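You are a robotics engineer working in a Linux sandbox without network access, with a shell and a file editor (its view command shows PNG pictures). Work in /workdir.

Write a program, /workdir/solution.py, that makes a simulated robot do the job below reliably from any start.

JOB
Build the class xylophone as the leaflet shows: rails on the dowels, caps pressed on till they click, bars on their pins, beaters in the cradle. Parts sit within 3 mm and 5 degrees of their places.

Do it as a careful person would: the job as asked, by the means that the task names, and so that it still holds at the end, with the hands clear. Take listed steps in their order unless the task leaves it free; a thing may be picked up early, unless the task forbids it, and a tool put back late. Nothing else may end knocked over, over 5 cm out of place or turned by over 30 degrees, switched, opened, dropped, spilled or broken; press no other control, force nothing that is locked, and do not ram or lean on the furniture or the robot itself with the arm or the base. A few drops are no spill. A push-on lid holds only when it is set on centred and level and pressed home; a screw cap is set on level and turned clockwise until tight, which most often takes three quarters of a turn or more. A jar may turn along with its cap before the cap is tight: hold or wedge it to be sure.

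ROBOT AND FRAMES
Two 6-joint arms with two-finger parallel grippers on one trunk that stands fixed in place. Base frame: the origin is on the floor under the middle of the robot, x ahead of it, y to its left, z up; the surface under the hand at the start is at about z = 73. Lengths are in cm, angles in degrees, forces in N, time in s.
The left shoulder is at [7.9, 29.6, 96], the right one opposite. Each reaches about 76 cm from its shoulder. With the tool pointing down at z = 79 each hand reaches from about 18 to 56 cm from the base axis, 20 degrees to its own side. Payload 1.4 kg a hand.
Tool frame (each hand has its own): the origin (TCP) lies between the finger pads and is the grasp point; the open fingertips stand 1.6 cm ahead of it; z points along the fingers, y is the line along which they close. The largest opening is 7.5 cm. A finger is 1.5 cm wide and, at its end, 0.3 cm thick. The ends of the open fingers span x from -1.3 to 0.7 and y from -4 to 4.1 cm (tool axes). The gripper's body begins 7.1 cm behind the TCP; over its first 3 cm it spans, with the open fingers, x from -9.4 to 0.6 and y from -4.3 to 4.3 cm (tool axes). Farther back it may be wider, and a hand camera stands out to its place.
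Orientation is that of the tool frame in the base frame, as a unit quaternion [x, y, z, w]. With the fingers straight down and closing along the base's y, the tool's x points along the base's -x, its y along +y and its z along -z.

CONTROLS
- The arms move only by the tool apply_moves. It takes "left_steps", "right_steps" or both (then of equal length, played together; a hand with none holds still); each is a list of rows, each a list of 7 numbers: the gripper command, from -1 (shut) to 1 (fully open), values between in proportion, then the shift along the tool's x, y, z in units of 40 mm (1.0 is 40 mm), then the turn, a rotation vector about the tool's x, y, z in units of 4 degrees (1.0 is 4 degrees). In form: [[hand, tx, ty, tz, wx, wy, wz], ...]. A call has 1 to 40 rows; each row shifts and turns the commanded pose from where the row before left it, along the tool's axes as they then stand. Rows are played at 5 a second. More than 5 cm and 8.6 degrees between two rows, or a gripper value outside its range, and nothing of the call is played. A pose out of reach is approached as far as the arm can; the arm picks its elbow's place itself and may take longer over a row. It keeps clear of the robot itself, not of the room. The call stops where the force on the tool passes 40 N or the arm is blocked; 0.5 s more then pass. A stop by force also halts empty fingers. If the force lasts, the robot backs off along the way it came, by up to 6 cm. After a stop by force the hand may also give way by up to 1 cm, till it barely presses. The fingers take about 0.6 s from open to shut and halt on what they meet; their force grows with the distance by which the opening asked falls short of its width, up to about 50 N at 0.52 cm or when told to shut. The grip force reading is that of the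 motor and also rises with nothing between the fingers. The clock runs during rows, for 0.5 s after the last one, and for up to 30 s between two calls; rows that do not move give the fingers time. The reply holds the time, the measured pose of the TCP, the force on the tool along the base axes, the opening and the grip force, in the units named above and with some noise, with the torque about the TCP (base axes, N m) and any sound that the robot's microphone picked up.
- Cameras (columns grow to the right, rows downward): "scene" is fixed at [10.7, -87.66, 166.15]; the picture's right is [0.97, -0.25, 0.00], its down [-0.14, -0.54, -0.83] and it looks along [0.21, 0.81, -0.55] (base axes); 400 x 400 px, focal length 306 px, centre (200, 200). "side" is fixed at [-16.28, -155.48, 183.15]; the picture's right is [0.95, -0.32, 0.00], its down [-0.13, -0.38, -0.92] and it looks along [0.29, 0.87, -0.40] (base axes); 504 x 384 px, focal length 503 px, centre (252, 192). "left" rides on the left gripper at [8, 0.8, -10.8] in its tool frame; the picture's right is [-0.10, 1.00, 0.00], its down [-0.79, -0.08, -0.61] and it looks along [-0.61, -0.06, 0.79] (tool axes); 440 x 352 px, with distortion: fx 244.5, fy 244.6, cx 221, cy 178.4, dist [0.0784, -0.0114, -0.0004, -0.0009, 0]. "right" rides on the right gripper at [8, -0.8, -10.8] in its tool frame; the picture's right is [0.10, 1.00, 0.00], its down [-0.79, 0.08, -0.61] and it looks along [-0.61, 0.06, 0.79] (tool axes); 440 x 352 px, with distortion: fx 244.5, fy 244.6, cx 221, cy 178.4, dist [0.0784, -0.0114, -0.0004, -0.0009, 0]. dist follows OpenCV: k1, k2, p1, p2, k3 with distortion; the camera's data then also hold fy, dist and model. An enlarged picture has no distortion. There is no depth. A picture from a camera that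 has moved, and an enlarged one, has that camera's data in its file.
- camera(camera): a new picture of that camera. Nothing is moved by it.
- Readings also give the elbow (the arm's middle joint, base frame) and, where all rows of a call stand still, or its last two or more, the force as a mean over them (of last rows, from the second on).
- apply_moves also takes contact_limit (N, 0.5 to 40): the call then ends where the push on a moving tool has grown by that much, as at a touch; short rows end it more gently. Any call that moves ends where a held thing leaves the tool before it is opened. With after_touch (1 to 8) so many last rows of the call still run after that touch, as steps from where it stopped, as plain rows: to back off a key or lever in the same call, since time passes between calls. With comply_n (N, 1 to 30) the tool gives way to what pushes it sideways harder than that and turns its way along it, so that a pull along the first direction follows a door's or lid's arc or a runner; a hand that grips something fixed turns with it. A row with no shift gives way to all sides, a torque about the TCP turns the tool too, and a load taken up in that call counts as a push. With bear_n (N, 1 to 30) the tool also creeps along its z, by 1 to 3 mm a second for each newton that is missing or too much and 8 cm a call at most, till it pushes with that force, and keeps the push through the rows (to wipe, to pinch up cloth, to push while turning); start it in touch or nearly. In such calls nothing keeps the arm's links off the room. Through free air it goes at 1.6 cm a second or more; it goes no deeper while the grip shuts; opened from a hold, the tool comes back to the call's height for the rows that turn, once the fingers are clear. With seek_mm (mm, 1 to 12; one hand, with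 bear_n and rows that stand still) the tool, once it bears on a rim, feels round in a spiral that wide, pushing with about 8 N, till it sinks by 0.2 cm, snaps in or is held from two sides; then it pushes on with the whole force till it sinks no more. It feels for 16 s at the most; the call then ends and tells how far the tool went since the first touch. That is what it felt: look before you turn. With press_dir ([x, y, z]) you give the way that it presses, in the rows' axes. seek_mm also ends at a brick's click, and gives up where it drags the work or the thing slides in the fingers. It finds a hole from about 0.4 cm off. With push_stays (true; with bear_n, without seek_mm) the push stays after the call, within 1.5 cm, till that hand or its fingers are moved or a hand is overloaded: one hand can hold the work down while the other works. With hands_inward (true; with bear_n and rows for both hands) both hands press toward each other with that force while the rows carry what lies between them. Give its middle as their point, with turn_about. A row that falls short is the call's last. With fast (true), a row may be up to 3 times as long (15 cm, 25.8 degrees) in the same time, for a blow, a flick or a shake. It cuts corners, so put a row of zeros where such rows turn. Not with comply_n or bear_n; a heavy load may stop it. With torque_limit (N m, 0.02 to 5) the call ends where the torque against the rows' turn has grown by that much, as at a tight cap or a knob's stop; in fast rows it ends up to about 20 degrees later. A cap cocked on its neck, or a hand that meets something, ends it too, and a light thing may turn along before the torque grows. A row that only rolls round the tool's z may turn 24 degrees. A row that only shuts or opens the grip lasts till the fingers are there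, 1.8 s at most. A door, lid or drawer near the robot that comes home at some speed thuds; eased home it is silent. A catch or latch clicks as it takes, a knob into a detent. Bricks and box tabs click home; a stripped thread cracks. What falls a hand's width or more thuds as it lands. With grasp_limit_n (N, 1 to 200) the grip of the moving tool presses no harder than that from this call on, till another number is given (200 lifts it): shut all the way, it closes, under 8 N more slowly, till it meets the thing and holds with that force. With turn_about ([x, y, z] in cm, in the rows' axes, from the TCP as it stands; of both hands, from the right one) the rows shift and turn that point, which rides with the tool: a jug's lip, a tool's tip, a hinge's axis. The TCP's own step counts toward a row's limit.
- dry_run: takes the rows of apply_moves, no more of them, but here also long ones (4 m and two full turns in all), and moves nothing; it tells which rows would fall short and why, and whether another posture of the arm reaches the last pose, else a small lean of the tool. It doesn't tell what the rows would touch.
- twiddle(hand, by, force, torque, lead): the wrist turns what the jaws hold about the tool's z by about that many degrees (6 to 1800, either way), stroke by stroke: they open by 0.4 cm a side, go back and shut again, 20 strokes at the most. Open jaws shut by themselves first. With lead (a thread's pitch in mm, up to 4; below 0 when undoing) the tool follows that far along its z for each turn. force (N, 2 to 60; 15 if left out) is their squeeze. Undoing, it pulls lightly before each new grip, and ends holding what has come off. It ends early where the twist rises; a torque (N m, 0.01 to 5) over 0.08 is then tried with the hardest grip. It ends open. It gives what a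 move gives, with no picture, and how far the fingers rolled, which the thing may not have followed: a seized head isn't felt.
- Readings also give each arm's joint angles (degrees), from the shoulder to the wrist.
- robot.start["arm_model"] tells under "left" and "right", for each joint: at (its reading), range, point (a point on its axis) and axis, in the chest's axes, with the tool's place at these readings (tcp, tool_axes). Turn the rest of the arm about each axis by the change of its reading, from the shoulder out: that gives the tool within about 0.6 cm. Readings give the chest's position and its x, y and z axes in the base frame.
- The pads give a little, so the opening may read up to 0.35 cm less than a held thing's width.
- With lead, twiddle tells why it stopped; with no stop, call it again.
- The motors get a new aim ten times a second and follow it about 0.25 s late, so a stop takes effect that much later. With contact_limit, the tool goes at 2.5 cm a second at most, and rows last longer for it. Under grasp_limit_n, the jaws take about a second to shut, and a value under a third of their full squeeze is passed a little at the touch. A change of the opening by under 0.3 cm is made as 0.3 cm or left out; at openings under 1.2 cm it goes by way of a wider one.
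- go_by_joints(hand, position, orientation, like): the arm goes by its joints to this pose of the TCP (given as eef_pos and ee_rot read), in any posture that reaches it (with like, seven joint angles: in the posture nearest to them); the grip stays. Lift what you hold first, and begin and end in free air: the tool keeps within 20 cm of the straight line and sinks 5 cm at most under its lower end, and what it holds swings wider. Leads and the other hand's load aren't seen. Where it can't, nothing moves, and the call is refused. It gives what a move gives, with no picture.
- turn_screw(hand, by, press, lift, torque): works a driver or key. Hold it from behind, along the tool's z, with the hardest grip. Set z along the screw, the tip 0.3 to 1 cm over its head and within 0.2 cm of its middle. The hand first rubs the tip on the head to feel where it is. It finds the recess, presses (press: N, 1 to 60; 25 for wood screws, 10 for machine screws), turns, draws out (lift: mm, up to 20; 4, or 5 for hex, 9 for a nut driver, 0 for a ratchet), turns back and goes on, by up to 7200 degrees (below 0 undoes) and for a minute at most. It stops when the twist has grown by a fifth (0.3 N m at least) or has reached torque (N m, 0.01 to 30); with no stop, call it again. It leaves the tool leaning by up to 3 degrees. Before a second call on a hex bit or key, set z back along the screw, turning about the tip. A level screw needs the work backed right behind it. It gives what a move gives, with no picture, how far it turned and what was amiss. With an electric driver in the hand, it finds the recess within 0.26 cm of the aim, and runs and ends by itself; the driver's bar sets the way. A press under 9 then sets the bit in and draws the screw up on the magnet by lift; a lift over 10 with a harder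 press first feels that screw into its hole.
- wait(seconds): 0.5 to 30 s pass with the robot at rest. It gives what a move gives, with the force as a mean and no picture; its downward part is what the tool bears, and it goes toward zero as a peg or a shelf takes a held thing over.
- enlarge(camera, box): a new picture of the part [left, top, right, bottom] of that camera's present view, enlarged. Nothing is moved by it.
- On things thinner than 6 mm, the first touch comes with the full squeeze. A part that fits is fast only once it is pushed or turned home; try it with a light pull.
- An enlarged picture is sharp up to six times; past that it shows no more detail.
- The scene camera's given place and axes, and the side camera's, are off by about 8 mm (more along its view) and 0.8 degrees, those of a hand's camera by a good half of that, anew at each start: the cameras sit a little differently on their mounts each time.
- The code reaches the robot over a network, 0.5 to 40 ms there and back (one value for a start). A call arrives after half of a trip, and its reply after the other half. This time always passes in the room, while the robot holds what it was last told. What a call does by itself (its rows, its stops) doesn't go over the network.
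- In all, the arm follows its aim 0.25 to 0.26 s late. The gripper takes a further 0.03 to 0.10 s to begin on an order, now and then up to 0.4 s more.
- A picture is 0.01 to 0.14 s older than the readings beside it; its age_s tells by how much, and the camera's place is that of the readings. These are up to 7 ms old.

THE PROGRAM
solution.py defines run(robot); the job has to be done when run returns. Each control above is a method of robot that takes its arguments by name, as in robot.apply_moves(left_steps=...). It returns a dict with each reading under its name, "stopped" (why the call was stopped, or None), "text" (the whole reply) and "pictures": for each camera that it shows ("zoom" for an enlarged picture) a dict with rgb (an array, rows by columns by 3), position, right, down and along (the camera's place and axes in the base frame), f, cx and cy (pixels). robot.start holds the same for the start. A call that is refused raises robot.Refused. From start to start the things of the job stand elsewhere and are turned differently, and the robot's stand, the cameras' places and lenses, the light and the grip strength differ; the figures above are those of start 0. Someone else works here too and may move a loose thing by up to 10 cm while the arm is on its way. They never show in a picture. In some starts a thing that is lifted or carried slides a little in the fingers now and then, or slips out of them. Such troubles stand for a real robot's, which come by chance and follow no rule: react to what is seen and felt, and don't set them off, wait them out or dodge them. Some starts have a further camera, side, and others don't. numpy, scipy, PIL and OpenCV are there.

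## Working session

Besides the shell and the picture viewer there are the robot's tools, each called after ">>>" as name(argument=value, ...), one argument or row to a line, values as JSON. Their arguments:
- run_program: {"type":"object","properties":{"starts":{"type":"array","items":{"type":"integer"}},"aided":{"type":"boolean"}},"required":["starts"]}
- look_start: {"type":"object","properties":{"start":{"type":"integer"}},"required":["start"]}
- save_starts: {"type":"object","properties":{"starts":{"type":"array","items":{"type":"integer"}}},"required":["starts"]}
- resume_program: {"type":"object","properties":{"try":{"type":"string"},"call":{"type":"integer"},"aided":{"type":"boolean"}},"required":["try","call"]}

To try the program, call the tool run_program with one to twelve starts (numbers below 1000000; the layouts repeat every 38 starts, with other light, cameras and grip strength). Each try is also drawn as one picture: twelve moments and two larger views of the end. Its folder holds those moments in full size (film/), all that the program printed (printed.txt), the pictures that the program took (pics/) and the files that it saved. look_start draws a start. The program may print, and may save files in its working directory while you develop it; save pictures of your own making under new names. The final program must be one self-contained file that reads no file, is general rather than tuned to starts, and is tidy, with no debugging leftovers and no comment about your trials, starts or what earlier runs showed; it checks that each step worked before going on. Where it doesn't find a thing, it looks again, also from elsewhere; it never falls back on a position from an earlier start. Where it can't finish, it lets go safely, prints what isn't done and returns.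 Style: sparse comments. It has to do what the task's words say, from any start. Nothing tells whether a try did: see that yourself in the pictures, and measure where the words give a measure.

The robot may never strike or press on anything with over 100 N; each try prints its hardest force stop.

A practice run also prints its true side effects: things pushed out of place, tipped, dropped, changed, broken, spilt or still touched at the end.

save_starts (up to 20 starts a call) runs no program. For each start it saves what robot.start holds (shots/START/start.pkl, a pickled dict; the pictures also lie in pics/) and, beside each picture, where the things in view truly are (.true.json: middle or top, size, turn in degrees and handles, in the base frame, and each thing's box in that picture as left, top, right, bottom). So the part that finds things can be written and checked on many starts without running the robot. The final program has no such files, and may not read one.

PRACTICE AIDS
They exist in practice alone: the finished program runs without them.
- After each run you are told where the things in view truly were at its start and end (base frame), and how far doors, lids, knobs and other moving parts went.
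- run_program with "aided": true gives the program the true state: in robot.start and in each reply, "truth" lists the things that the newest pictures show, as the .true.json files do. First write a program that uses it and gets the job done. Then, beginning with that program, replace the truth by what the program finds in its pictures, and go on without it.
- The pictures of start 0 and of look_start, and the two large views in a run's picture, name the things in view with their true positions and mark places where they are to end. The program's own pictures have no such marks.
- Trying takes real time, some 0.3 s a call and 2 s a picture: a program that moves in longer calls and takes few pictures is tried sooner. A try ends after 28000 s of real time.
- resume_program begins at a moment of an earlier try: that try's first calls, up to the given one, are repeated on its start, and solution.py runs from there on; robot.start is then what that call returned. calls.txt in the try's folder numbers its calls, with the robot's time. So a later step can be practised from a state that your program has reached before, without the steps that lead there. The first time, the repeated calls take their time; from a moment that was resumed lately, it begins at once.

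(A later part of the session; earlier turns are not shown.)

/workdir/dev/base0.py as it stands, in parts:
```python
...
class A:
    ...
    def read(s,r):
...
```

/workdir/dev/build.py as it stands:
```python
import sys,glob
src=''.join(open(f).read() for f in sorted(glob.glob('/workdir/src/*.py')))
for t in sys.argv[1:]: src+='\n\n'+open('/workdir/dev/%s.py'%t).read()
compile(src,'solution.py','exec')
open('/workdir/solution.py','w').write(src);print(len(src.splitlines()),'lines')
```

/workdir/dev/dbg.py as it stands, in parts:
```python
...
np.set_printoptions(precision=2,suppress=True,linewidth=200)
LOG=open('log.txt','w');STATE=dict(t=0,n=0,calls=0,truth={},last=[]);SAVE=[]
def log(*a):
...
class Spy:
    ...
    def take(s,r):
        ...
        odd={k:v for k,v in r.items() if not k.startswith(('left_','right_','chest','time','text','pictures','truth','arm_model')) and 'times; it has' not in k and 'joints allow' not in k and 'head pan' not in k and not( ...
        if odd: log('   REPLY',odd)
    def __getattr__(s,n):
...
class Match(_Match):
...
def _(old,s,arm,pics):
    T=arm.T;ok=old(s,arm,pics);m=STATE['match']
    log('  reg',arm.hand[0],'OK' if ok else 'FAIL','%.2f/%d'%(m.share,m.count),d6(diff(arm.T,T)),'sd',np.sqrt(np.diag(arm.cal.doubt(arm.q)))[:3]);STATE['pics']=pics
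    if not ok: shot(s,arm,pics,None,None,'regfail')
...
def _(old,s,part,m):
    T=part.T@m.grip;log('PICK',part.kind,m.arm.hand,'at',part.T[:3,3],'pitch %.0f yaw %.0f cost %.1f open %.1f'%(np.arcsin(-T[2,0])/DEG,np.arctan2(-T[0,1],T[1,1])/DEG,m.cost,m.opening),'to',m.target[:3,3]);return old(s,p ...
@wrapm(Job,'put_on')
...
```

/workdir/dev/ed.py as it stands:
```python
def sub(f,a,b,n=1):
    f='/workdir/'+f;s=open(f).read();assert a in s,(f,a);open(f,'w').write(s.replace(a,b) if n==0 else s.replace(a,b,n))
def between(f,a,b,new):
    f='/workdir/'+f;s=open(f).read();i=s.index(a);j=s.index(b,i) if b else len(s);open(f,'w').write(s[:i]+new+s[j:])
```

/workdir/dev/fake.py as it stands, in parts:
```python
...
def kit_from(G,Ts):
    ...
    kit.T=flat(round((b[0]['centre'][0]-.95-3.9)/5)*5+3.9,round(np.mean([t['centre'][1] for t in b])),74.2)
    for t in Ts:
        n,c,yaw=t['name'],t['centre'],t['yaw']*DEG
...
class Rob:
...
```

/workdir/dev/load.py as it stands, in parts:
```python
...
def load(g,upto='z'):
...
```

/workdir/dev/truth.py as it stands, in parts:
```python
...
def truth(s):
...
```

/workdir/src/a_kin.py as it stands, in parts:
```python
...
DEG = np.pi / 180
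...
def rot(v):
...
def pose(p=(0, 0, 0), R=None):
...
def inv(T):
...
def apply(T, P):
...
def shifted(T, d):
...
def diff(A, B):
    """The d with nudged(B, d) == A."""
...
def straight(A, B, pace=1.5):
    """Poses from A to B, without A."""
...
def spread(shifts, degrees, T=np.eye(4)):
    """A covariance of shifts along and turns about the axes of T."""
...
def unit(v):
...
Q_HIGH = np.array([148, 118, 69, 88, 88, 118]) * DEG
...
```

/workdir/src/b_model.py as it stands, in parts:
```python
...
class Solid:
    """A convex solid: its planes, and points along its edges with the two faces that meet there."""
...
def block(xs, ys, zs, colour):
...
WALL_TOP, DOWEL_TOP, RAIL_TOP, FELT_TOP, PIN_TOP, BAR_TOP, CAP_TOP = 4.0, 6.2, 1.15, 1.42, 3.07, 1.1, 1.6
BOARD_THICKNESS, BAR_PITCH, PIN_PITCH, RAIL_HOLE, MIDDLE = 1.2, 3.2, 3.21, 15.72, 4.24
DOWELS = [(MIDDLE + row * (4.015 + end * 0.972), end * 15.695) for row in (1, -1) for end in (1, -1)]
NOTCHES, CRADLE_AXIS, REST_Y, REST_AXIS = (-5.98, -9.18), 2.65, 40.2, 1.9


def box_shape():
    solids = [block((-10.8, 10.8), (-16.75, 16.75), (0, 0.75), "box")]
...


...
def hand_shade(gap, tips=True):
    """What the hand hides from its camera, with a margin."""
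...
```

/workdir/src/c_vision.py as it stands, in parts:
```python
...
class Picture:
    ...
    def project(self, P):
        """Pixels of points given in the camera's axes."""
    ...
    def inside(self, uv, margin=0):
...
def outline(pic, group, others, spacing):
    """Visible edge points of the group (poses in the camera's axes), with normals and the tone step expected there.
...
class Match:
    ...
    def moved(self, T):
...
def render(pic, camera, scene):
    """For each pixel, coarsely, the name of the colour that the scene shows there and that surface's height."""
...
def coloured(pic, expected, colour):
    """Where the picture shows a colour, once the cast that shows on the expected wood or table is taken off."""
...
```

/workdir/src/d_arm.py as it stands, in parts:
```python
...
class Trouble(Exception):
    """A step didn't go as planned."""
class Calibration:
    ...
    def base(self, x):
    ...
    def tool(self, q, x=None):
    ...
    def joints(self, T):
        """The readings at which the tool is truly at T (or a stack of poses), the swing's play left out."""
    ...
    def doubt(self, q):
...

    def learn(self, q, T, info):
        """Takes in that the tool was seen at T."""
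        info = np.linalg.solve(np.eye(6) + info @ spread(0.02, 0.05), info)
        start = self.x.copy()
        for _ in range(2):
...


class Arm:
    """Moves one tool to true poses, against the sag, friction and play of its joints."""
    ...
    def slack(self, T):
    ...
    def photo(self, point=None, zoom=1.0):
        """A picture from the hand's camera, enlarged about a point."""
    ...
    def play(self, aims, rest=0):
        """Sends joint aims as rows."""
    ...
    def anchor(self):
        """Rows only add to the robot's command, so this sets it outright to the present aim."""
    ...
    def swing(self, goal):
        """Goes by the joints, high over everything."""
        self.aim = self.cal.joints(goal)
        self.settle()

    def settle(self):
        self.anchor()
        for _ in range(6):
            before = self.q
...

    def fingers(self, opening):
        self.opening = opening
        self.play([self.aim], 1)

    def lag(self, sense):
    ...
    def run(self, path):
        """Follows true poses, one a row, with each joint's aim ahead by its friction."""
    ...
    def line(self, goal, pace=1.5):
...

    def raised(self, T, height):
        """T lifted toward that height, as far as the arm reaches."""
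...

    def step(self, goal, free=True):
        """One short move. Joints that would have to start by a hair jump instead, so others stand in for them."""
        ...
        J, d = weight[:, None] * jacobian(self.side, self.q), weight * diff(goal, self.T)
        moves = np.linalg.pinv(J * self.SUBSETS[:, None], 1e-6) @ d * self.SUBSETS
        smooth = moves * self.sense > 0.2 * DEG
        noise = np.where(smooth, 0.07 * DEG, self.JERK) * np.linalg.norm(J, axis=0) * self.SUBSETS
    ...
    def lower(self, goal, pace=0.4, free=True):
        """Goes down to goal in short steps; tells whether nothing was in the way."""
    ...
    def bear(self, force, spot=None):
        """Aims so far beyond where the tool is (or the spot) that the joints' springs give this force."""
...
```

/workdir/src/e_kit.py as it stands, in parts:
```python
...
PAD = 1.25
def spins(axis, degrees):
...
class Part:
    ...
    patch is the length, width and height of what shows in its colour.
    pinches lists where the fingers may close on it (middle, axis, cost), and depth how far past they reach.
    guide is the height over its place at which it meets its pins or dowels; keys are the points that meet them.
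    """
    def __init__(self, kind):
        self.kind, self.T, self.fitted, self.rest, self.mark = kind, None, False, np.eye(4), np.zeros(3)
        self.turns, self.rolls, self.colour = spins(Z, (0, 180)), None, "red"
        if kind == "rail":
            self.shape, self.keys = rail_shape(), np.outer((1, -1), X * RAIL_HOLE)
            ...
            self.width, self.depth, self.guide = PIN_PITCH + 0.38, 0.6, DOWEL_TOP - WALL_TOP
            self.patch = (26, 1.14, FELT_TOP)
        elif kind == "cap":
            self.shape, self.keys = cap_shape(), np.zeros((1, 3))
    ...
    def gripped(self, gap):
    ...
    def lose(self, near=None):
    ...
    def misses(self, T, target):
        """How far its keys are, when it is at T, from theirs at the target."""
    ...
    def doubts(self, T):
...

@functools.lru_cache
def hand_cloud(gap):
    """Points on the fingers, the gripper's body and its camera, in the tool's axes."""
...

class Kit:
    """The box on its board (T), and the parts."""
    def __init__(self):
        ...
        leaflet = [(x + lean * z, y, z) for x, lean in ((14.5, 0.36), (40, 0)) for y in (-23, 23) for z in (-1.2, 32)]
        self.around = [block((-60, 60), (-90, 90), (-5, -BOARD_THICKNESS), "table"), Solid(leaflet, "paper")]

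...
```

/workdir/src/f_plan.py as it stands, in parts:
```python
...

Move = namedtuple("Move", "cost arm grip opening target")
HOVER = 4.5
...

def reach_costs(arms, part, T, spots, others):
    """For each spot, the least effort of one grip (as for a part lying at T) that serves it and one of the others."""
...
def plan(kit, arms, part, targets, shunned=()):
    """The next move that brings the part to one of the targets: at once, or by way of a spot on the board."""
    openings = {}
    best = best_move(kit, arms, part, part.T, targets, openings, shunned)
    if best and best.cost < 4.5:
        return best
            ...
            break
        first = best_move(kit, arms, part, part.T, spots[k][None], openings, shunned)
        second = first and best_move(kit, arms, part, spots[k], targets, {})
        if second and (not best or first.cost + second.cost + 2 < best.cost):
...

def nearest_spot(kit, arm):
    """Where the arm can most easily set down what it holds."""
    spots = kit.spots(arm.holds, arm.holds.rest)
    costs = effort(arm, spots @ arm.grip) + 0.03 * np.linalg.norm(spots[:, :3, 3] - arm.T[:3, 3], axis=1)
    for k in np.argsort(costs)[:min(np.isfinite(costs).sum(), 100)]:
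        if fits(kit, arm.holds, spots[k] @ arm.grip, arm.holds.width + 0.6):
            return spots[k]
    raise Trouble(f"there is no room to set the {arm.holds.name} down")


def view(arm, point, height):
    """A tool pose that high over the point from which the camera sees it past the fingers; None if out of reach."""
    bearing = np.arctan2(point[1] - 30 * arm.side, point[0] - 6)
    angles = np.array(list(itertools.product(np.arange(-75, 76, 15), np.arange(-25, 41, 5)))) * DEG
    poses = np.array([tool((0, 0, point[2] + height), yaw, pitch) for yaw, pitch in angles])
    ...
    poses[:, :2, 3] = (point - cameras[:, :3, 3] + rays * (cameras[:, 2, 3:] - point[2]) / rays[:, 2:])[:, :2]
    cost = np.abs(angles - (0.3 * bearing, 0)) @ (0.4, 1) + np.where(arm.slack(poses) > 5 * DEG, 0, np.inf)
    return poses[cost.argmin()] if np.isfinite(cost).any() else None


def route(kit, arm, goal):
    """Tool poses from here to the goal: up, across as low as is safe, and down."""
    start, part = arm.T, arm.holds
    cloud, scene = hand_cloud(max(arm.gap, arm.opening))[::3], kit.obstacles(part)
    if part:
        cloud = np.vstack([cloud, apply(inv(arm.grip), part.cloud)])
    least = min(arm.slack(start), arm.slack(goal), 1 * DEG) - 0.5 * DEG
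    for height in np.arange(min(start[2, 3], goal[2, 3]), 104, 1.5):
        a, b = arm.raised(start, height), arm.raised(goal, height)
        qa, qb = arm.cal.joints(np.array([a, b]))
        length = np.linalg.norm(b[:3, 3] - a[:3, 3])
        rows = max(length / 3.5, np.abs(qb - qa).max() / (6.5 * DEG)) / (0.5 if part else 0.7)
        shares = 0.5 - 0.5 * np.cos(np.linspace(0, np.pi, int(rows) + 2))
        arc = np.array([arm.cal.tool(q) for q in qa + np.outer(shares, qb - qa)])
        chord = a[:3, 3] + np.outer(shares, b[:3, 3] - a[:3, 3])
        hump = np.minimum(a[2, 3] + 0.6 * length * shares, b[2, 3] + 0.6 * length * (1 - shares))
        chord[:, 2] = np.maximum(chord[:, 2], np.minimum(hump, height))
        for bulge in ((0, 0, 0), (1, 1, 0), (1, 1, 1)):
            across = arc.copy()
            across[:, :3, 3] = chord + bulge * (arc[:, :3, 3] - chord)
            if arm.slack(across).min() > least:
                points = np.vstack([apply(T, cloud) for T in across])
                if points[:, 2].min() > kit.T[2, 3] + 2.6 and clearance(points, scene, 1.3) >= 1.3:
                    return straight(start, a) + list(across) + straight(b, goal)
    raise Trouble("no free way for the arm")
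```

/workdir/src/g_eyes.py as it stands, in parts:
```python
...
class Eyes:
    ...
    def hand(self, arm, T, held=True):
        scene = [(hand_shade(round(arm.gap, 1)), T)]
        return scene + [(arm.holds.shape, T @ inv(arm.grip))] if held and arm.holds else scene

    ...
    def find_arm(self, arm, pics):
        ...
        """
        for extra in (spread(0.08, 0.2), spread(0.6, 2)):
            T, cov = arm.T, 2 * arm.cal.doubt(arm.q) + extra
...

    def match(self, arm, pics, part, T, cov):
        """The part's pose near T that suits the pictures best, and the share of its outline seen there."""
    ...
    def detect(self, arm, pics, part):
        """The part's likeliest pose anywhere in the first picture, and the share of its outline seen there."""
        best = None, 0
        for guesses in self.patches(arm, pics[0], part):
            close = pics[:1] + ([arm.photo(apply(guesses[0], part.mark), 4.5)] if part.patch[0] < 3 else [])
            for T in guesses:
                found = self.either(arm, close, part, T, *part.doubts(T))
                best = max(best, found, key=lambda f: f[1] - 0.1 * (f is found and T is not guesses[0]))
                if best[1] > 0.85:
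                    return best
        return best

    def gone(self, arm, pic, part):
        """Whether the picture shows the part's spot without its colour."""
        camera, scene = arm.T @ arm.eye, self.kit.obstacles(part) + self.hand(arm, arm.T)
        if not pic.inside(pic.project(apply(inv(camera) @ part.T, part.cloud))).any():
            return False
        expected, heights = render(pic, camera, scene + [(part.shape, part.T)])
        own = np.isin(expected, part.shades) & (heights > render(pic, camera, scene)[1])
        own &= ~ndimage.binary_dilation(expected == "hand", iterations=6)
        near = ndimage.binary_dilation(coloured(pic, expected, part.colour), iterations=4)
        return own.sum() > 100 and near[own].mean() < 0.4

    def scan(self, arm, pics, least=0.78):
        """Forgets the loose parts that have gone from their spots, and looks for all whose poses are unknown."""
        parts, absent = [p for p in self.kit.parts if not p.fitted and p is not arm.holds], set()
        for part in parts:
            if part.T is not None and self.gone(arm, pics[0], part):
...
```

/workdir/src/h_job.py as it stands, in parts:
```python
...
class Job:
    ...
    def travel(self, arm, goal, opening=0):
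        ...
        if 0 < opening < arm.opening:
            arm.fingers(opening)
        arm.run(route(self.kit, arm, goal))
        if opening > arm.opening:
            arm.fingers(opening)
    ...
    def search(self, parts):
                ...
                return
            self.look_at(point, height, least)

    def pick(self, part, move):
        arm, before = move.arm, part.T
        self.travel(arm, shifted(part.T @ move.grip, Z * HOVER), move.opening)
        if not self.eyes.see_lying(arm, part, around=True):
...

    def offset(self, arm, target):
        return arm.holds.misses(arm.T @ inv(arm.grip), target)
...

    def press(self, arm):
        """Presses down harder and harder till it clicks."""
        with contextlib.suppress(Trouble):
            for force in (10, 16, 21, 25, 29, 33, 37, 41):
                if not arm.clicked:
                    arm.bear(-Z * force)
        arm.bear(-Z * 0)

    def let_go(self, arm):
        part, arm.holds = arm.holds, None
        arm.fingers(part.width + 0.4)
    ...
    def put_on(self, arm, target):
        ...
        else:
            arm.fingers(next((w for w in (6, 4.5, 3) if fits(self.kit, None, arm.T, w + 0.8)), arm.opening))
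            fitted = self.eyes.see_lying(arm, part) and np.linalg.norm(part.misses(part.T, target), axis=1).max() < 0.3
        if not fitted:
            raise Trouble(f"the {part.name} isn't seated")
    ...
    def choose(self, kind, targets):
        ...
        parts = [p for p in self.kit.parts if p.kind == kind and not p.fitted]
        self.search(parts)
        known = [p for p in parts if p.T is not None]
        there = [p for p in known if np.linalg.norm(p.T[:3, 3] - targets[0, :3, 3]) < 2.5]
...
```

```bash
cd /workdir; cp -r src tmp/src_024; cd dev; cat > e.py <<'E'
from ed import *
# relief
between('src/e_kit.py','@functools.lru_cache\ndef hand_cloud','class Kit:','''def finger_cloud(backs):
    """Points on a finger, so far back from its end, with its pad at y = 0."""
    points = []
    for back in backs:
        far, thick = -0.65 - 0.75 * back, max(0.3 + 0.18 * back, 0.46 * back - 0.5)
        for share in np.linspace(0, 1, 5 + int(1.5 * back)):
            points += [(0.62 + share * (far - 0.7), y, 1.6 - back) for y in (0, thick * (1 - 0.7 * share))]
    return np.array(points)


FINGER_END, MIRROR = finger_cloud(np.r_[0:3:0.4]), np.array([[(1, 1, 1)], [(1, -1, 1)]])


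@functools.lru_cache
def hand_cloud(gap, ends=True):
    """Points on the fingers, the gripper's body and its camera, in the tool's axes."""
    fingers = (finger_cloud(np.r_[0 if ends else 3:9:0.75]) + Y * gap / 2) * MIRROR
    body = itertools.product(np.linspace(-9.4, 1, 8), np.linspace(-5, 5, 7), (-7, -11, -16))
    camera = np.array(list(itertools.product((-2.4, -0.8, 0.8, 2.4), (-3, -1.5, 0, 1.5, 3), (0.3, -2.6))))
    return np.vstack([*fingers, list(body), camera @ rot(-Y * 38 * DEG).T + (8, 0, -10.8)])


class Relief:
    """How high a scene reaches over each spot of the table."""

    CELL, CORNER, SIZE = 0.1, np.array([5, -75]), np.array([950, 1500])

    def __init__(self, scene):
        self.tops = {0: np.zeros(self.SIZE, np.float32)}
        for solid, T in ((solid, T) for solids, T in scene for solid in solids):
            cells = self.cells(apply(T, solid.corners))
            area = tuple(map(slice, cells.min(0), cells.max(0) + 1))
            x, y = (index * self.CELL + corner for index, corner in zip(np.ogrid[area], self.CORNER))
            top, bottom = np.inf, -np.inf
            for a, b, c, d in solid.planes @ inv(T):
                height = (a * x + d + b * y).astype(np.float32) / np.float32(-c if abs(c) > 1e-6 else -1e-6)
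                top, bottom = (np.minimum(top, height), bottom) if c > -1e-6 else (top, np.maximum(bottom, height))
            self.tops[0][area] = np.maximum(self.tops[0][area], np.where(top > bottom, top, 0))

    def cells(self, points):
        return np.clip(np.rint((points[..., :2] - self.CORNER) / self.CELL).astype(int), 0, self.SIZE - 1)

    def gaps(self, poses, points, margin=0):
        """For each pose, how far these points stay over all that lies within the margin around them."""
        if margin not in self.tops:
            self.tops[margin] = cv2.dilate(self.tops[0], np.ones((2 * round(margin / self.CELL) + 1,) * 2))
        P = points.reshape(-1, 3) @ np.swapaxes(poses[..., :3, :3], -1, -2) + poses[..., None, :3, 3]
        gaps = P[..., 2] - self.tops[margin][tuple(np.moveaxis(self.cells(P), -1, 0))]
        return gaps.reshape(poses.shape[:-2] + points.shape[:-1]).min(-1)


''')
sub('src/e_kit.py','''self.around = [block((-60, 60), (-90, 90), (-5, -BOARD_THICKNESS), "table"), Solid(leaflet, "paper")]''','''self.around = [block((-60, 60), (-90, 90), (-5, -BOARD_THICKNESS), "table"), Solid(leaflet, "paper")]''')
sub('src/e_kit.py','''        self.turns, self.rolls, self.colour = spins(Z, (0, 180)), None, "red"
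''','''        self.turns, self.rolls, self.colour, self.spare = spins(Z, (0, 180)), None, "red", 0.75
''')
sub('src/e_kit.py','''            self.patch = (26, 1.14, FELT_TOP)
''','''            self.patch, self.spare = (26, 1.14, FELT_TOP), 0.5
''')
sub('src/e_kit.py','''    pinches lists where the fingers may close on it (middle, axis, cost), and depth how far past they reach.
''','''    pinches lists where the fingers may close on it (middle, axis, cost), and depth how far past they reach;
    spare is how far each stands off it before.
''')
# planner
between('src/f_plan.py','Move = namedtuple','def reach_costs','''Move = namedtuple("Move", "cost arm grip spares target")
HOVER = 4.5


def effort(arm, T):
    """How awkward these tool poses are for the arm, with the lift above them; infinite out of reach."""
    q = arm.cal.joints(np.array([T, T + HOVER * np.outer((0, 0, 1, 0), (0, 0, 0, 1))]))
    least, stretch = slack(arm.side, q).min(0), np.clip(-q[..., 2].min(0) / (30 * DEG) - 1, 0, None)
    lean = np.arccos(np.clip(-T[..., 2, 2], -1, 1))
    cost = (lean / (33 * DEG)) ** 3 + 1.5 * np.clip(1 - least / (15 * DEG), 0, 1) ** 2 + 2 * stretch ** 2
    return np.where((least > 1.5 * DEG) & (lean < 52 * DEG), cost + 0.6 * np.abs(T[..., 2, 0] + 0.2), np.inf)


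def room(relief, part, poses, spares=(-0.1, 0.1, 0.3, 0.5, 0.8, 1.1, 1.5)):
    """For each tool pose on the part, how far each finger can stand off it; -1 where the hand doesn't fit."""
    ends = (FINGER_END + np.outer(np.add(spares, part.width / 2), Y)[:, None]) * MIRROR[:, None]
    free = relief.gaps(poses, ends) > -0.1
    free &= relief.gaps(poses, hand_cloud(part.width + 1, False), 0.5)[:, None, None] > 0.6
    return np.r_[-1, spares][np.cumprod(free, -1).sum(-1)]


def hidden(arm, T, point):
    """Whether the robot's plate hides the point from the camera, at these tool poses."""
    back = inv(arm.cal.base(arm.cal.x))
    (x, _, z), point = np.moveaxis((back @ T @ arm.eye)[..., :3, 3], -1, 0), apply(back, point) - 1.3 * X
    return (x - point[0]) * (PLATE.high[2] - point[2]) < (PLATE.high[0] - point[0]) * np.maximum(z - point[2], PLATE.high[2] - point[2])


def best_move(relief, arms, part, T, targets, shunned=()):
    """The easiest way to take the part from T to one of the targets in one grip, or None."""
    grips, costs = part.grips(T)
    moves = []
    for arm in arms:
        table = costs + effort(arm, T @ grips) + effort(arm, targets[:, None] @ grips)
        table += sum(0.5 * np.exp(-((grips - grip) ** 2).sum((1, 2)) / 0.1) for other, grip in shunned if other is arm)
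        table += 1.5 * hidden(arm, T @ grips, apply(T, part.mark))
        useful = np.isfinite(table).any(0)
        if not useful.any():
            continue
        free = room(relief, part, T @ grips[useful])
        table = table[:, useful] + np.where(free.min(1) > -1, 2 * np.clip(1 - free.min(1) / 1.1, 0, None) ** 2, np.inf)
        t, g = np.unravel_index(np.argsort(table, None)[:min(np.isfinite(table).sum(), 600)], table.shape)
        fitting = room(relief, part, targets[t] @ grips[useful][g], [0.1]).min(1) > 0
        for t, g in zip(t[fitting][:1], g[fitting]):
            moves.append(Move(table[t, g], arm, grips[useful][g], np.clip(free[g] / 2, 0.1, part.spare), targets[t]))
    return min(moves, key=lambda move: move.cost, default=None)


''')
sub('src/f_plan.py','''    openings = {}
    best = best_move(kit, arms, part, part.T, targets, openings, shunned)
''','''    relief = Relief(kit.obstacles(part))
    best = best_move(relief, arms, part, part.T, targets, shunned)
''')
sub('src/f_plan.py','''best_move(kit, arms, part, part.T, spots[k][None], openings, shunned)''','''best_move(relief, arms, part, part.T, spots[k][None], shunned)''')
sub('src/f_plan.py','''best_move(kit, arms, part, spots[k], targets, {})''','''best_move(relief, arms, part, spots[k], targets)''')
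between('src/f_plan.py','def nearest_spot','def view','''def nearest_spot(kit, arm):
    """Where the arm can most easily set down what it holds."""
    part = arm.holds
    spots = kit.spots(part, part.rest)
    costs = effort(arm, spots @ arm.grip) + 0.03 * np.linalg.norm(spots[:, :3, 3] - arm.T[:3, 3], axis=1)
    spots = spots[np.argsort(costs)[:np.isfinite(costs).sum()]]
    for spot in spots[room(Relief(kit.obstacles(part)), part, spots @ arm.grip, [0.5]).min(1) > 0]:
        return spot
    raise Trouble(f"there is no room to set the {part.name} down")


''')
sub('src/f_plan.py','''    cost = np.abs(angles - (0.3 * bearing, 0)) @ (0.4, 1) + np.where(arm.slack(poses) > 5 * DEG, 0, np.inf)
''','''    cost = np.abs(angles - (0.3 * bearing, 0)) @ (0.4, 1) + 2 * hidden(arm, poses, point)
    cost[arm.slack(poses) < 5 * DEG] = np.inf
''')
sub('src/f_plan.py','np.arange(-25, 41, 5)','np.arange(-35, 41, 5)')
between('src/f_plan.py','def route',None,'''def route(kit, arm, goal):
    """Tool poses from here to the goal: up, across as low as is safe, and down."""
    start, part = arm.T, arm.holds
    cloud, relief = hand_cloud(round(max(arm.gap, arm.opening), 1))[::2], Relief(kit.obstacles(part))
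    if part:
        cloud = np.vstack([cloud, apply(inv(arm.grip), part.cloud)])
    least = min(arm.slack(start), arm.slack(goal), 1 * DEG) - 0.5 * DEG
    for height in np.arange(min(start[2, 3], goal[2, 3]), 104, 1.5):
        up, down = arm.ascent(start, height), arm.ascent(goal, height)[::-1]
        a, b = up[-1], down[0]
        qa, qb = arm.cal.joints(np.array([a, b]))
        length = np.linalg.norm(b[:3, 3] - a[:3, 3])
        rows = max(length / 3.5, np.abs(qb - qa).max() / (6.5 * DEG)) / (0.5 if part else 0.7)
        shares = 0.5 - 0.5 * np.cos(np.linspace(0, np.pi, int(rows) + 2))
        arc = np.array([arm.cal.tool(q) for q in qa + np.outer(shares, qb - qa)])
        chord = a[:3, 3] + np.outer(shares, b[:3, 3] - a[:3, 3])
        for bulge in ((0, 0, 0), (1, 1, 0), (1, 1, 1)):
            across = arc.copy()
            across[:, :3, 3] = chord + bulge * (arc[:, :3, 3] - chord)
            if arm.slack(across).min() > least and (across[:, 2] @ np.c_[cloud, cloud[:, 0] ** 0].T).min() > kit.T[2, 3] + 2.6:
                if relief.gaps(across, cloud, 1.3).min() > 1.3:
                    return up[1:] + list(across) + down[1:]
    raise Trouble("no free way for the arm")
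''')
# arm
between('src/d_arm.py','    def raised(self','    def step(self','''    def ascent(self, T, height, pace=1.5):
        """Poses from T up to that height: straight up as far as the arm reaches, and on from there by the shoulder."""
        path = [T] + straight(T, shifted(T, Z * max(height - T[2, 3], 0)), pace)
        q = self.cal.joints(np.array(path))
        good = 1 + np.cumprod(slack(self.side, q[1:]) > min(slack(self.side, q[0]), 4 * DEG)).sum()
        radius = np.hypot(T[0, 3] - 6, T[1, 3] - 30 * self.side)
        for k in range(good, len(path)):
            turn = (path[k][2, 3] - path[good - 1][2, 3]) / radius
            wrist = np.clip(Q_HIGH[3] - 2 * DEG - q[good - 1, 3], 0, turn)
            path[k] = self.cal.tool(q[good - 1] + (0, -turn, 0, wrist, 0, 0))
        return path

    def rise(self, by):
        self.run(self.ascent(self.T, self.T[2, 3] + by, 0.7)[1:])

''')
sub('src/d_arm.py','''        moves = np.linalg.pinv(J * self.SUBSETS[:, None], 1e-6) @ d * self.SUBSETS
''','''        some = J * self.SUBSETS[:, None]
        moves = np.linalg.solve(some.transpose(0, 2, 1) @ some + np.eye(6) / (3 * DEG) ** 2, (d @ some)[..., None])[..., 0]
''')
sub('src/d_arm.py','''    def fingers(self, opening):
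        self.opening = opening
        self.play([self.aim], 1)
''','''    def fingers(self, opening):
        for self.opening in [opening + 0.7] * (0.03 < abs(opening - self.opening) < 0.35) + [opening]:
            self.play([self.aim], 1)
''')
sub('src/d_arm.py','''    def settle(self):
        self.anchor()
        for _ in range(6):''','''    def settle(self):
        for _ in range(6):''')
sub('src/d_arm.py','''        self.aim = self.cal.joints(goal)
        self.settle()
''','''        self.aim = self.cal.joints(goal)
        self.anchor()
        self.settle()
''')
sub('src/d_arm.py','''    def learn(self, q, T, info):
        """Takes in that the tool was seen at T."""
        info = np.linalg.solve(np.eye(6) + info @ spread(0.02, 0.05), info)
''','''    def surprise(self, q, T, info):
        d = diff(T, self.tool(q))
        return d @ np.linalg.solve(np.eye(6) + info @ (self.doubt(q) + spread(0.08, 0.2)), info @ d)

    def learn(self, q, T, info):
        """Takes in that the tool was seen at T; a surprise is mostly put down to this one spot."""
        info = np.linalg.solve(np.eye(6) + info @ spread(0.02, 0.05), info)
        if self.surprise(q, T, info) > 20:
            d = diff(T, self.tool(q))
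            self.P[self.LOCAL, self.LOCAL] += np.outer(d, d) + spread(0.1, 0.25)
''')
sub('src/b_model.py','''def box_shape():''','''PLATE = block((-15, 17.2), (-48, 48), (83, 86.5), "hand")


def box_shape():''')
sub('src/b_model.py','''REST_AXIS = (-5.98, -9.18), 2.65, 40.2, 1.9


PLATE''','''REST_AXIS = (-5.98, -9.18), 2.65, 40.2, 1.9
PLATE''')
# eyes
sub('src/g_eyes.py','''        scene = [(hand_shade(round(arm.gap, 1)), T)]
''','''        scene = [(hand_shade(round(arm.gap, 1)), T), ([PLATE], T @ inv(arm.T) @ arm.cal.base(arm.cal.x))]
''')
between('src/g_eyes.py','''        for extra in (spread(0.08, 0.2), spread(0.6, 2)):''','''    def match(self''','''        best = None
        for extra in (spread(0.08, 0.2), spread(0.6, 2)):
            T, cov = arm.T, 2 * arm.cal.doubt(arm.q) + extra
            for _ in range(3):
                match = Match(pics, T @ arm.eye, self.kit.landmarks(), self.hand(arm, T), T[:3, 3], cov,
                              self.kit.others(arm.holds))
                T, cov = inv(match.moved(np.eye(4))) @ T, spread(0.3, 1)
                if np.linalg.norm(match.shift * (1, 1, 1, 20, 20, 20)) < 0.6 or match.count < 80:
                    break
            surprise = arm.cal.surprise(arm.q, T, match.info)
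            if match.share > 0.5 and match.count > min(25 + 4 * surprise, 130) and (not best or match.count > 1.15 * best[0]):
                best = match.count, T, match.info
                if match.share > 0.7:
                    break
        if best:
            arm.cal.learn(arm.q, *best[1:])
        return bool(best)

    def look(self, arm, point=None, zoom=2.5):
        arm.settle()
        pics = [arm.photo()] + ([] if point is None else [arm.photo(point, zoom)])
        self.find_arm(arm, pics)
        return pics

''')
between('src/g_eyes.py','''    def gone(self''','''    def scan(self''','''    def gone(self, arm, pic, part):
        """Whether the picture plainly shows the part's spot, with neither its colour nor its outline."""
        camera, scene = arm.T @ arm.eye, self.kit.obstacles(part) + self.hand(arm, arm.T)
        mark = apply(part.T, part.mark)
        if not pic.inside(pic.project(apply(inv(camera), mark)), 10) or unit(mark - camera[:3, 3])[2] > -0.6:
            return False
        expected, heights = render(pic, camera, scene + [(part.shape, part.T)])
        own = np.isin(expected, part.shades) & (heights > render(pic, camera, scene)[1])
        own &= ~ndimage.binary_dilation(expected == "hand", iterations=6)
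        near = ndimage.binary_dilation(coloured(pic, expected, part.colour), iterations=4)
        if own.sum() < 100 or near[own].mean() > 0.4:
            return False
        return self.match(arm, [pic], part, part.T, part.doubts(part.T)[0])[1] < 0.5

''')
# job
sub('src/h_job.py','''            arm.fingers(opening)
        arm.settle()
''','''            arm.fingers(opening)
        arm.anchor()
''')
between('src/h_job.py','    def pick(self','    def offset(self','''    def find_again(self, arm, part):
        """Looks at the part that the arm has come for; it may have been moved meanwhile."""
        before = part.T
        if not self.eyes.see_lying(arm, part, around=True):
            part.lose(before[:3, 3])
            raise Trouble(f"the {part.name} isn't where it was")
        if np.linalg.norm(diff(part.T, before) * (1, 1, 1, 10, 10, 10)) > 1.2:
            raise Trouble(f"the {part.name} has moved")

    def pick(self, part, move):
        arm, mark, opening = move.arm, apply(part.T, part.mark), part.width + move.spares.sum()
        approach = move.grip @ pose(Y * (move.spares[0] - move.spares[1]) / 2)
        hover = shifted(part.T @ approach, Z * HOVER)
        outlook = view(arm, mark, 15) if hidden(arm, hover, mark) else None
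        self.travel(arm, hover if outlook is None else outlook, opening)
        self.find_again(arm, part)
        if outlook is not None:
            self.travel(arm, shifted(part.T @ approach, Z * HOVER))
            self.eyes.look(arm)
        self.shunned.append((part, arm, move.grip))
        arm.line(shifted(part.T @ approach, Z * 1.8), 0.7)
        if not arm.lower(part.T @ approach):
            raise Trouble(f"the fingers don't get down around the {part.name}")
        self.eyes.see_lying(arm, part)
        grip = inv(part.T) @ arm.T
        grip = grip @ pose(Y * apply(inv(grip) @ move.grip, Z * PAD)[1])
        arm.fingers(0)
        if not part.gripped(arm.gap):
            raise Trouble(f"the fingers didn't close on the {part.name}")
        arm.holds, arm.grip = part, grip
        arm.rise(2.5)

''')
between('src/h_job.py','    def press(self','    def let_go','''    def press(self, arm):
        """Presses down harder and harder till it clicks, or the hand begins to tip."""
        start = arm.T
        with contextlib.suppress(Trouble):
            for force in (10, 16, 21, 25, 29, 33, 37, 41):
                if not arm.clicked and np.linalg.norm(diff(arm.T, start)[3:]) < 5 * DEG:
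                    arm.bear(-Z * force)
        arm.bear(-Z * 0)

''')
sub('src/h_job.py','''            arm.fingers(next((w for w in (6, 4.5, 3) if fits(self.kit, None, arm.T, w + 0.8)), arm.opening))
            fitted = self.eyes.see_lying(arm, part) and np.linalg.norm(part.misses(part.T, target), axis=1).max() < 0.3
''','''            relief = Relief(self.kit.obstacles())
            arm.fingers(next((w for w in (6, 4.5, 3) if relief.gaps(arm.T, hand_cloud(w), 0.5) > 0.5), arm.opening))
            fitted = self.eyes.see_lying(arm, part) and (np.abs(part.misses(part.T, target)) < (0.35, 0.35, 0.45)).all()
''')
sub('src/h_job.py','''        self.search(parts)
        known =''','''        self.search(parts + [p for p in self.kit.parts if p.last is not None])
        known =''')
sub('src/h_job.py','''            self.look_at(point, height, least)

''','''            self.look_at(point, height, least)
        for part in parts:
            part.last = None

''')
# debug
sub('dev/dbg.py',"m.cost,m.opening)","m.cost,m.spares.sum())")
sub('dev/dbg.py',"""    T=arm.T;ok=old(s,arm,pics);m=STATE['match']
""","""    snap=pickle.dumps(dict(call=STATE['calls'],side=arm.side,cal=(arm.cal.x,arm.cal.P),q=arm.q,eye=arm.eye,gap=arm.gap,grip=arm.grip,holds=s.kit.parts.index(arm.holds) if arm.holds else None,kit=s.kit.T,parts=[(p.T,p.fitted) for p in s.kit.parts],pics=[(p.f,p.centre,p.read[:3,3]) for p in pics]));SN.write(snap);SN.flush()
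    T=arm.T;ok=old(s,arm,pics);m=STATE['match']
""")
sub('dev/dbg.py',"LOG=open(","SN=open('snaps.pkl','wb');LOG=open(")
sub('dev/dbg.py',"""    if odd: log(""","""    odd.pop('stops so far',0)
        if odd: log(""")
E
python3 e.py; cd ..; python3 dev/build.py dbg; cat dev/load.py; cat dev/truth.py | head -30
```

```text
1654 lines
from util import *
import glob
def source(upto='z'):
    return ''.join(open(f).read() for f in sorted(glob.glob('/workdir/src/*.py')) if f.split('/')[-1][0]<=upto)
def load(g,upto='z'):
    open('/workdir/tmp/all_%s.py'%upto,'w').write(source(upto))
    n=g['__name__'];exec(compile(source(upto),'/workdir/tmp/all_%s.py'%upto,'exec'),g)
import json
def truth(s):
    T={}
    for c in ['scene','right','left','side']:
        try: d=json.load(open(f'/workdir/shots/{s}/pics/000_{c}.true.json'))
        except: continue
        for t in d['things']:
            T[(t['name'],tuple(t.get('centre',t.get('top',[]))))]=t
    return list(T.values())
if __name__=='__main__':
  import pickle
  for s in range(38):
    T=truth(s)
    d=pickle.load(open(f'/workdir/shots/{s}/start.pkl','rb'))
    print('==',s,list(d['pictures']),d['left_eef_pos'],d['right_eef_pos'],d['chest position'])
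    for key in ['board','box','rail','bar','beater','cap']:
        print('  ',key,' '.join((t['name'][:3] if key=='bar' else '')+'(%.1f %.1f %.1f|%d%s)'%(*t['centre'],t['yaw'],'' if t['tilt']==0 else ' T%d'%t['tilt']) for t in T if t['name'].endswith(key)))
    o=[t for t in T if not any(t['name'].endswith(k) for k in ['board','box','rail','bar','beater','cap'])]
    if o: print('   other',o)
```

```bash
cd /workdir/dev; cat > e.py <<'E'
from ed import *
sub('src/d_arm.py',"min(slack(self.side, q[0]), 4 * DEG)","min(slack(self.side, q[0]), 1 * DEG)")
sub('src/f_plan.py','''            if arm.slack(across).min() > least and (across[:, 2] @ np.c_[cloud, cloud[:, 0] ** 0].T).min() > kit.T[2, 3] + 2.6:
                if relief.gaps(across, cloud, 1.3).min() > 1.3:
                    return up[1:] + list(across) + down[1:]
''','''            path, lowest = up[1:] + list(across) + down[1:], (cloud @ across[:, 2, :3].T + across[:, 2, 3]).min()
            if lowest > kit.T[2, 3] + 2.6 and relief.gaps(across, cloud, 1.3).min() > 1.3:
                if arm.slack(np.array(path)).min() > least:
                    return path
''')
between('dev/fake.py',"if __name__",None,'''def one(k):
    kit=kit_from(globals(),truth(k));r=Rob(k);arms=[Arm(r,h) for h in('left','right')];t0=time.time();out=[]
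    for kind,place in kit.steps():
        ps=[p for p in kit.parts if p.kind==kind and not p.fitted and p.T is not None]
        if not ps: out.append(kind+'?');continue
        tg=kit.T@place@ps[0].turns
        for it in range(4):
            ms=[(plan(kit,arms,p,tg),p) for p in ps];ms=[m for m in ms if m[0]]
            if not ms: out.append(kind+' FAIL');ps[0].T=tg[0];ps[0].fitted=True;break
            m,p=min(ms,key=lambda m:m[0].cost);T=m.target@m.grip
            a=m.arm
            try:
                a.q=a.cal.joints(tool([27,46*a.side,96]));route(kit,a,shifted(p.T@m.grip,Z*HOVER))
                a.q=a.cal.joints(shifted(p.T@m.grip,Z*2.5));a.holds=p;a.grip=m.grip;a.gap=a.opening=p.width
                route(kit,a,shifted(T,Z*(p.guide+2)));e=''
            except Trouble: e='NOWAY'
            a.holds=None;el=a.cal.joints(shifted(T,Z*2))[2]/DEG
            if hidden(a,p.T@m.grip,apply(p.T,p.mark)): e+='H'
            if m.spares.min()<.4: e+='t%.2f'%m.spares.min()
            if el<-45: e+='e%d'%el
            ln=np.arccos(-T[2,2])/DEG
            if e or m.cost>2.5 or ln>30: out.append('%s:%s%d/%.1f%s'%(kind[:3],m.arm.hand[0],ln,m.cost,e))
            p.T=m.target
            if np.abs(tg-m.target).max((1,2)).min()<1e-6: p.fitted=True;break
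            out.append('>')
    return '%d %s %.0fs %s'%(k,kit.T[:2,3],time.time()-t0,' '.join(out))
load(globals(),'f')
if __name__=='__main__':
    import multiprocessing as mp
    for r in mp.Pool(2).imap(one,list(map(int,sys.argv[1:])) or range(38)): print(r,flush=True)
''')
E
python3 e.py; export OMP_NUM_THREADS=1; timeout 550 python3 fake.py 2>&1 | cut -c1-260
```

```text
0 [43.9 -1. ] 9s rai:r10/4.2e-51 rai:r0/3.9H red:r35/3.6 > >
1 [ 53.9 -11. ] 7s cap:l39/4.3 cap:r29/2.8 cap? red:r35/3.5 ora:l40/4.8 gre:l10/3.8 > blu:l14/3.4 > pin:l19/3.3 >
2 [53.9 -1. ] 12s rai:r35/3.7 cap:l29/2.6 red:r14/3.9 > yel:r40/4.9 gre:l19/6.5 > gre:l29/3.4e-45 tea:r35/3.3 blu:l14/4.4 > pin:l10/3.4 > >
3 [43.9 -6. ] 8s gre:l29/2.6 blu:l35/3.8 >
4 [ 43.9 -11. ] 4s cap? cap? gre:r29/3.8 > >
5 [43.9  4. ] 10s rai:l10/2.7e-47 > yel:r29/2.8 pin:l10/2.6 > >
6 [43.9  4. ] 8s rai:l10/2.7e-47 cap? > yel:r29/2.8 >
7 [53.9 -6. ] 11s rai:r29/2.8 cap:l35/3.1 red:r14/4.5 > ora:l29/2.8 yel:r29/3.1 gre:l19/5.9 > blu:l14/3.7 > pin:l14/3.3 > >
8 [43.9 -1. ] 21s rai:r10/4.2e-51 cap:r14/2.7 red:r35/3.6 >
9 [48.9 -6. ] 12s red:r29/3.2 gre:l10/3.2 > blu:l10/2.6 > >
10 [38.9 -1. ] 4s rai:r4/2.7H rai:r5/2.0H cap? cap? pin:l29/2.7 >
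11 [48.9 -1. ] 9s red:r10/2.6 > yel:r29/2.7 gre:l29/2.8 blu:l35/3.5 pin:r35/3.5 >
12 [43.9 -1. ] 4s rai:r10/4.3e-51 cap? cap? red:r35/3.6 > >
13 [ 43.9 -11. ] 7s rai:r5/2.6H gre:r29/3.8 > >
14 [53.9 -6. ] 17s rai:r29/2.8 cap:l35/3.1 cap:r40/5.3t0.25 red:r14/4.5 > ora:l29/2.8 yel:r29/3.1 gre:l19/5.9 > blu:l14/3.7 > pin:l14/3.3 > >
15 [48.9 -6. ] 10s red:r29/3.2 gre:l14/3.4 > blu:l10/2.6 > pin:l14/2.7 >
16 [ 53.9 -11. ] 6s cap:l39/4.3 cap? cap? red:r35/3.5 ora:r29/2.6 gre:l25/5.5 > blu:l14/3.4 > pin:l14/3.0 >
17 [ 48.9 -16. ] 4s cap:r35/3.0 cap? cap? gre:r29/3.7 blu:l14/2.7 > pin:r35/3.8
18 [48.9 -6. ] 15s cap:r25/1.8t0.25 red:r29/3.2 gre:l10/3.2 > blu:l14/2.7 > >
19 [ 53.9 -11. ] 10s cap:l39/4.3 cap:r35/4.1 red:r35/3.5 ora:l40/4.8 gre:l25/5.5 > blu:l14/3.4 > pin:l19/3.3 >
20 [43.9 -1. ] 7s rai:r10/4.2e-51 cap? red:r35/3.6 > >
21 [ 43.9 -16. ] 6s cap:l14/2.6 cap:r25/2.9t0.15 ora:l29/2.6 >
22 [48.9 -6. ] 9s red:r29/3.2 gre:l10/3.3 > blu:l10/2.6 > >
23 [ 48.9 -11. ] 7s ora:l29/2.5 gre:l10/2.9 > > >
multiprocessing.pool.RemoteTraceback: 
"""
Traceback (most recent call last):
  File "/workdir/dev/fake.py", line 21, in one
    kit=kit_from(globals(),truth(k));r=Rob(k);arms=[Arm(r,h) for h in('left','right')];t0=time.time();out=[]
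  File "/workdir/dev/fake.py", line 9, in kit_from
    n,c,yaw=t['name'],t['centre'],t['yaw']*DEG
                                  ~^^^^^^^
KeyError: 'yaw'
"""

The above exception was the direct cause of the following exception:

Traceback (most recent call last):
  File "/workdir/dev/fake.py", line 49, in <module>
    for r in mp.Pool(2).imap(one,list(map(int,sys.argv[1:])) or range(38)): print(r,flush=True)
             ~~~~~~~~~~~~~~~^^^^^^^^^^^^^^^^^^^^^^^^^^^^^^^^^^^^^^^^^^^^^^
KeyError: 'yaw'
```

```bash
cd /workdir/dev; sed -i "s/    for t in Ts:/    for t in [t for t in Ts if 'yaw' in t]:/" fake.py; sed -i 's/best.cost < 4.5/best.cost < 3.5/' ../src/f_plan.py; export OMP_NUM_THREADS=1; timeout 550 python3 fake.py 0 $(seq 24 37) 2>&1 | cut -c1-260; cd ..; python3 dev/build.py dbg
```

```text
0 [43.9 -1. ] 10s rai:r4/3.9 > rai:r10/3.0 > > > >
24 [48.9  4. ] 7s rai:l4/3.7 > rai:l10/2.9 > cap? cap? > yel:r10/2.7 > pin:l14/3.2 > >
25 [48.9  4. ] 12s > yel:r10/2.7 > pin:l10/2.8 > >
26 [ 43.9 -16. ] 7s cap:l14/2.4t0.15 cap? ora:l29/2.6 > >
27 [53.9 -6. ] 20s rai:r29/2.8 cap:l35/3.1 cap:r10/2.6 > cap FAIL red:r10/4.4 > ora:l29/2.8 yel:r29/3.1 gre:l19/5.9 > blu:l10/3.6 > pin:l14/3.3 > >
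28 [ 43.9 -16. ] 5s cap? cap? > blu:l10/3.2t0.15 >
29 [43.9 -6. ] 9s rai:r14/3.1 > > >
30 [ 53.9 -11. ] 15s cap:l39/4.3 cap:r29/3.6t0.15 cap? red:r35/3.5 ora:r29/2.6 gre:l25/5.5 > blu:l14/3.4 > pin:l19/3.3 >
31 [48.9 -6. ] 11s red:r29/3.2 blu:l10/2.6 > >
32 [ 53.9 -11. ] 13s cap:l39/4.3 red:r35/3.5 ora:l40/4.8 gre:l25/5.5 > blu:l14/3.4 > pin:l19/3.3 >
33 [43.9 -6. ] 6s cap? cap? gre:l29/2.6 > >
34 [ 53.9 -16. ] 7s cap:r39/5.8e-50 cap? cap? ora:l19/4.4 > blu:l14/3.1 > pin:l19/3.6 >
35 [ 48.9 -11. ] 9s ora:l29/2.5 gre:l10/2.9 > > >
36 [48.9 -6. ] 11s red:r29/3.2 gre:l10/3.3 > blu:l10/2.6 >
37 [53.9  4. ] 15s rai:l35/3.2 red:r14/3.4 > yel:r14/4.0 > gre:l10/4.8 > tea:r35/4.5e-45 blu:l35/3.7 pin:l14/4.1 > >
1655 lines
```

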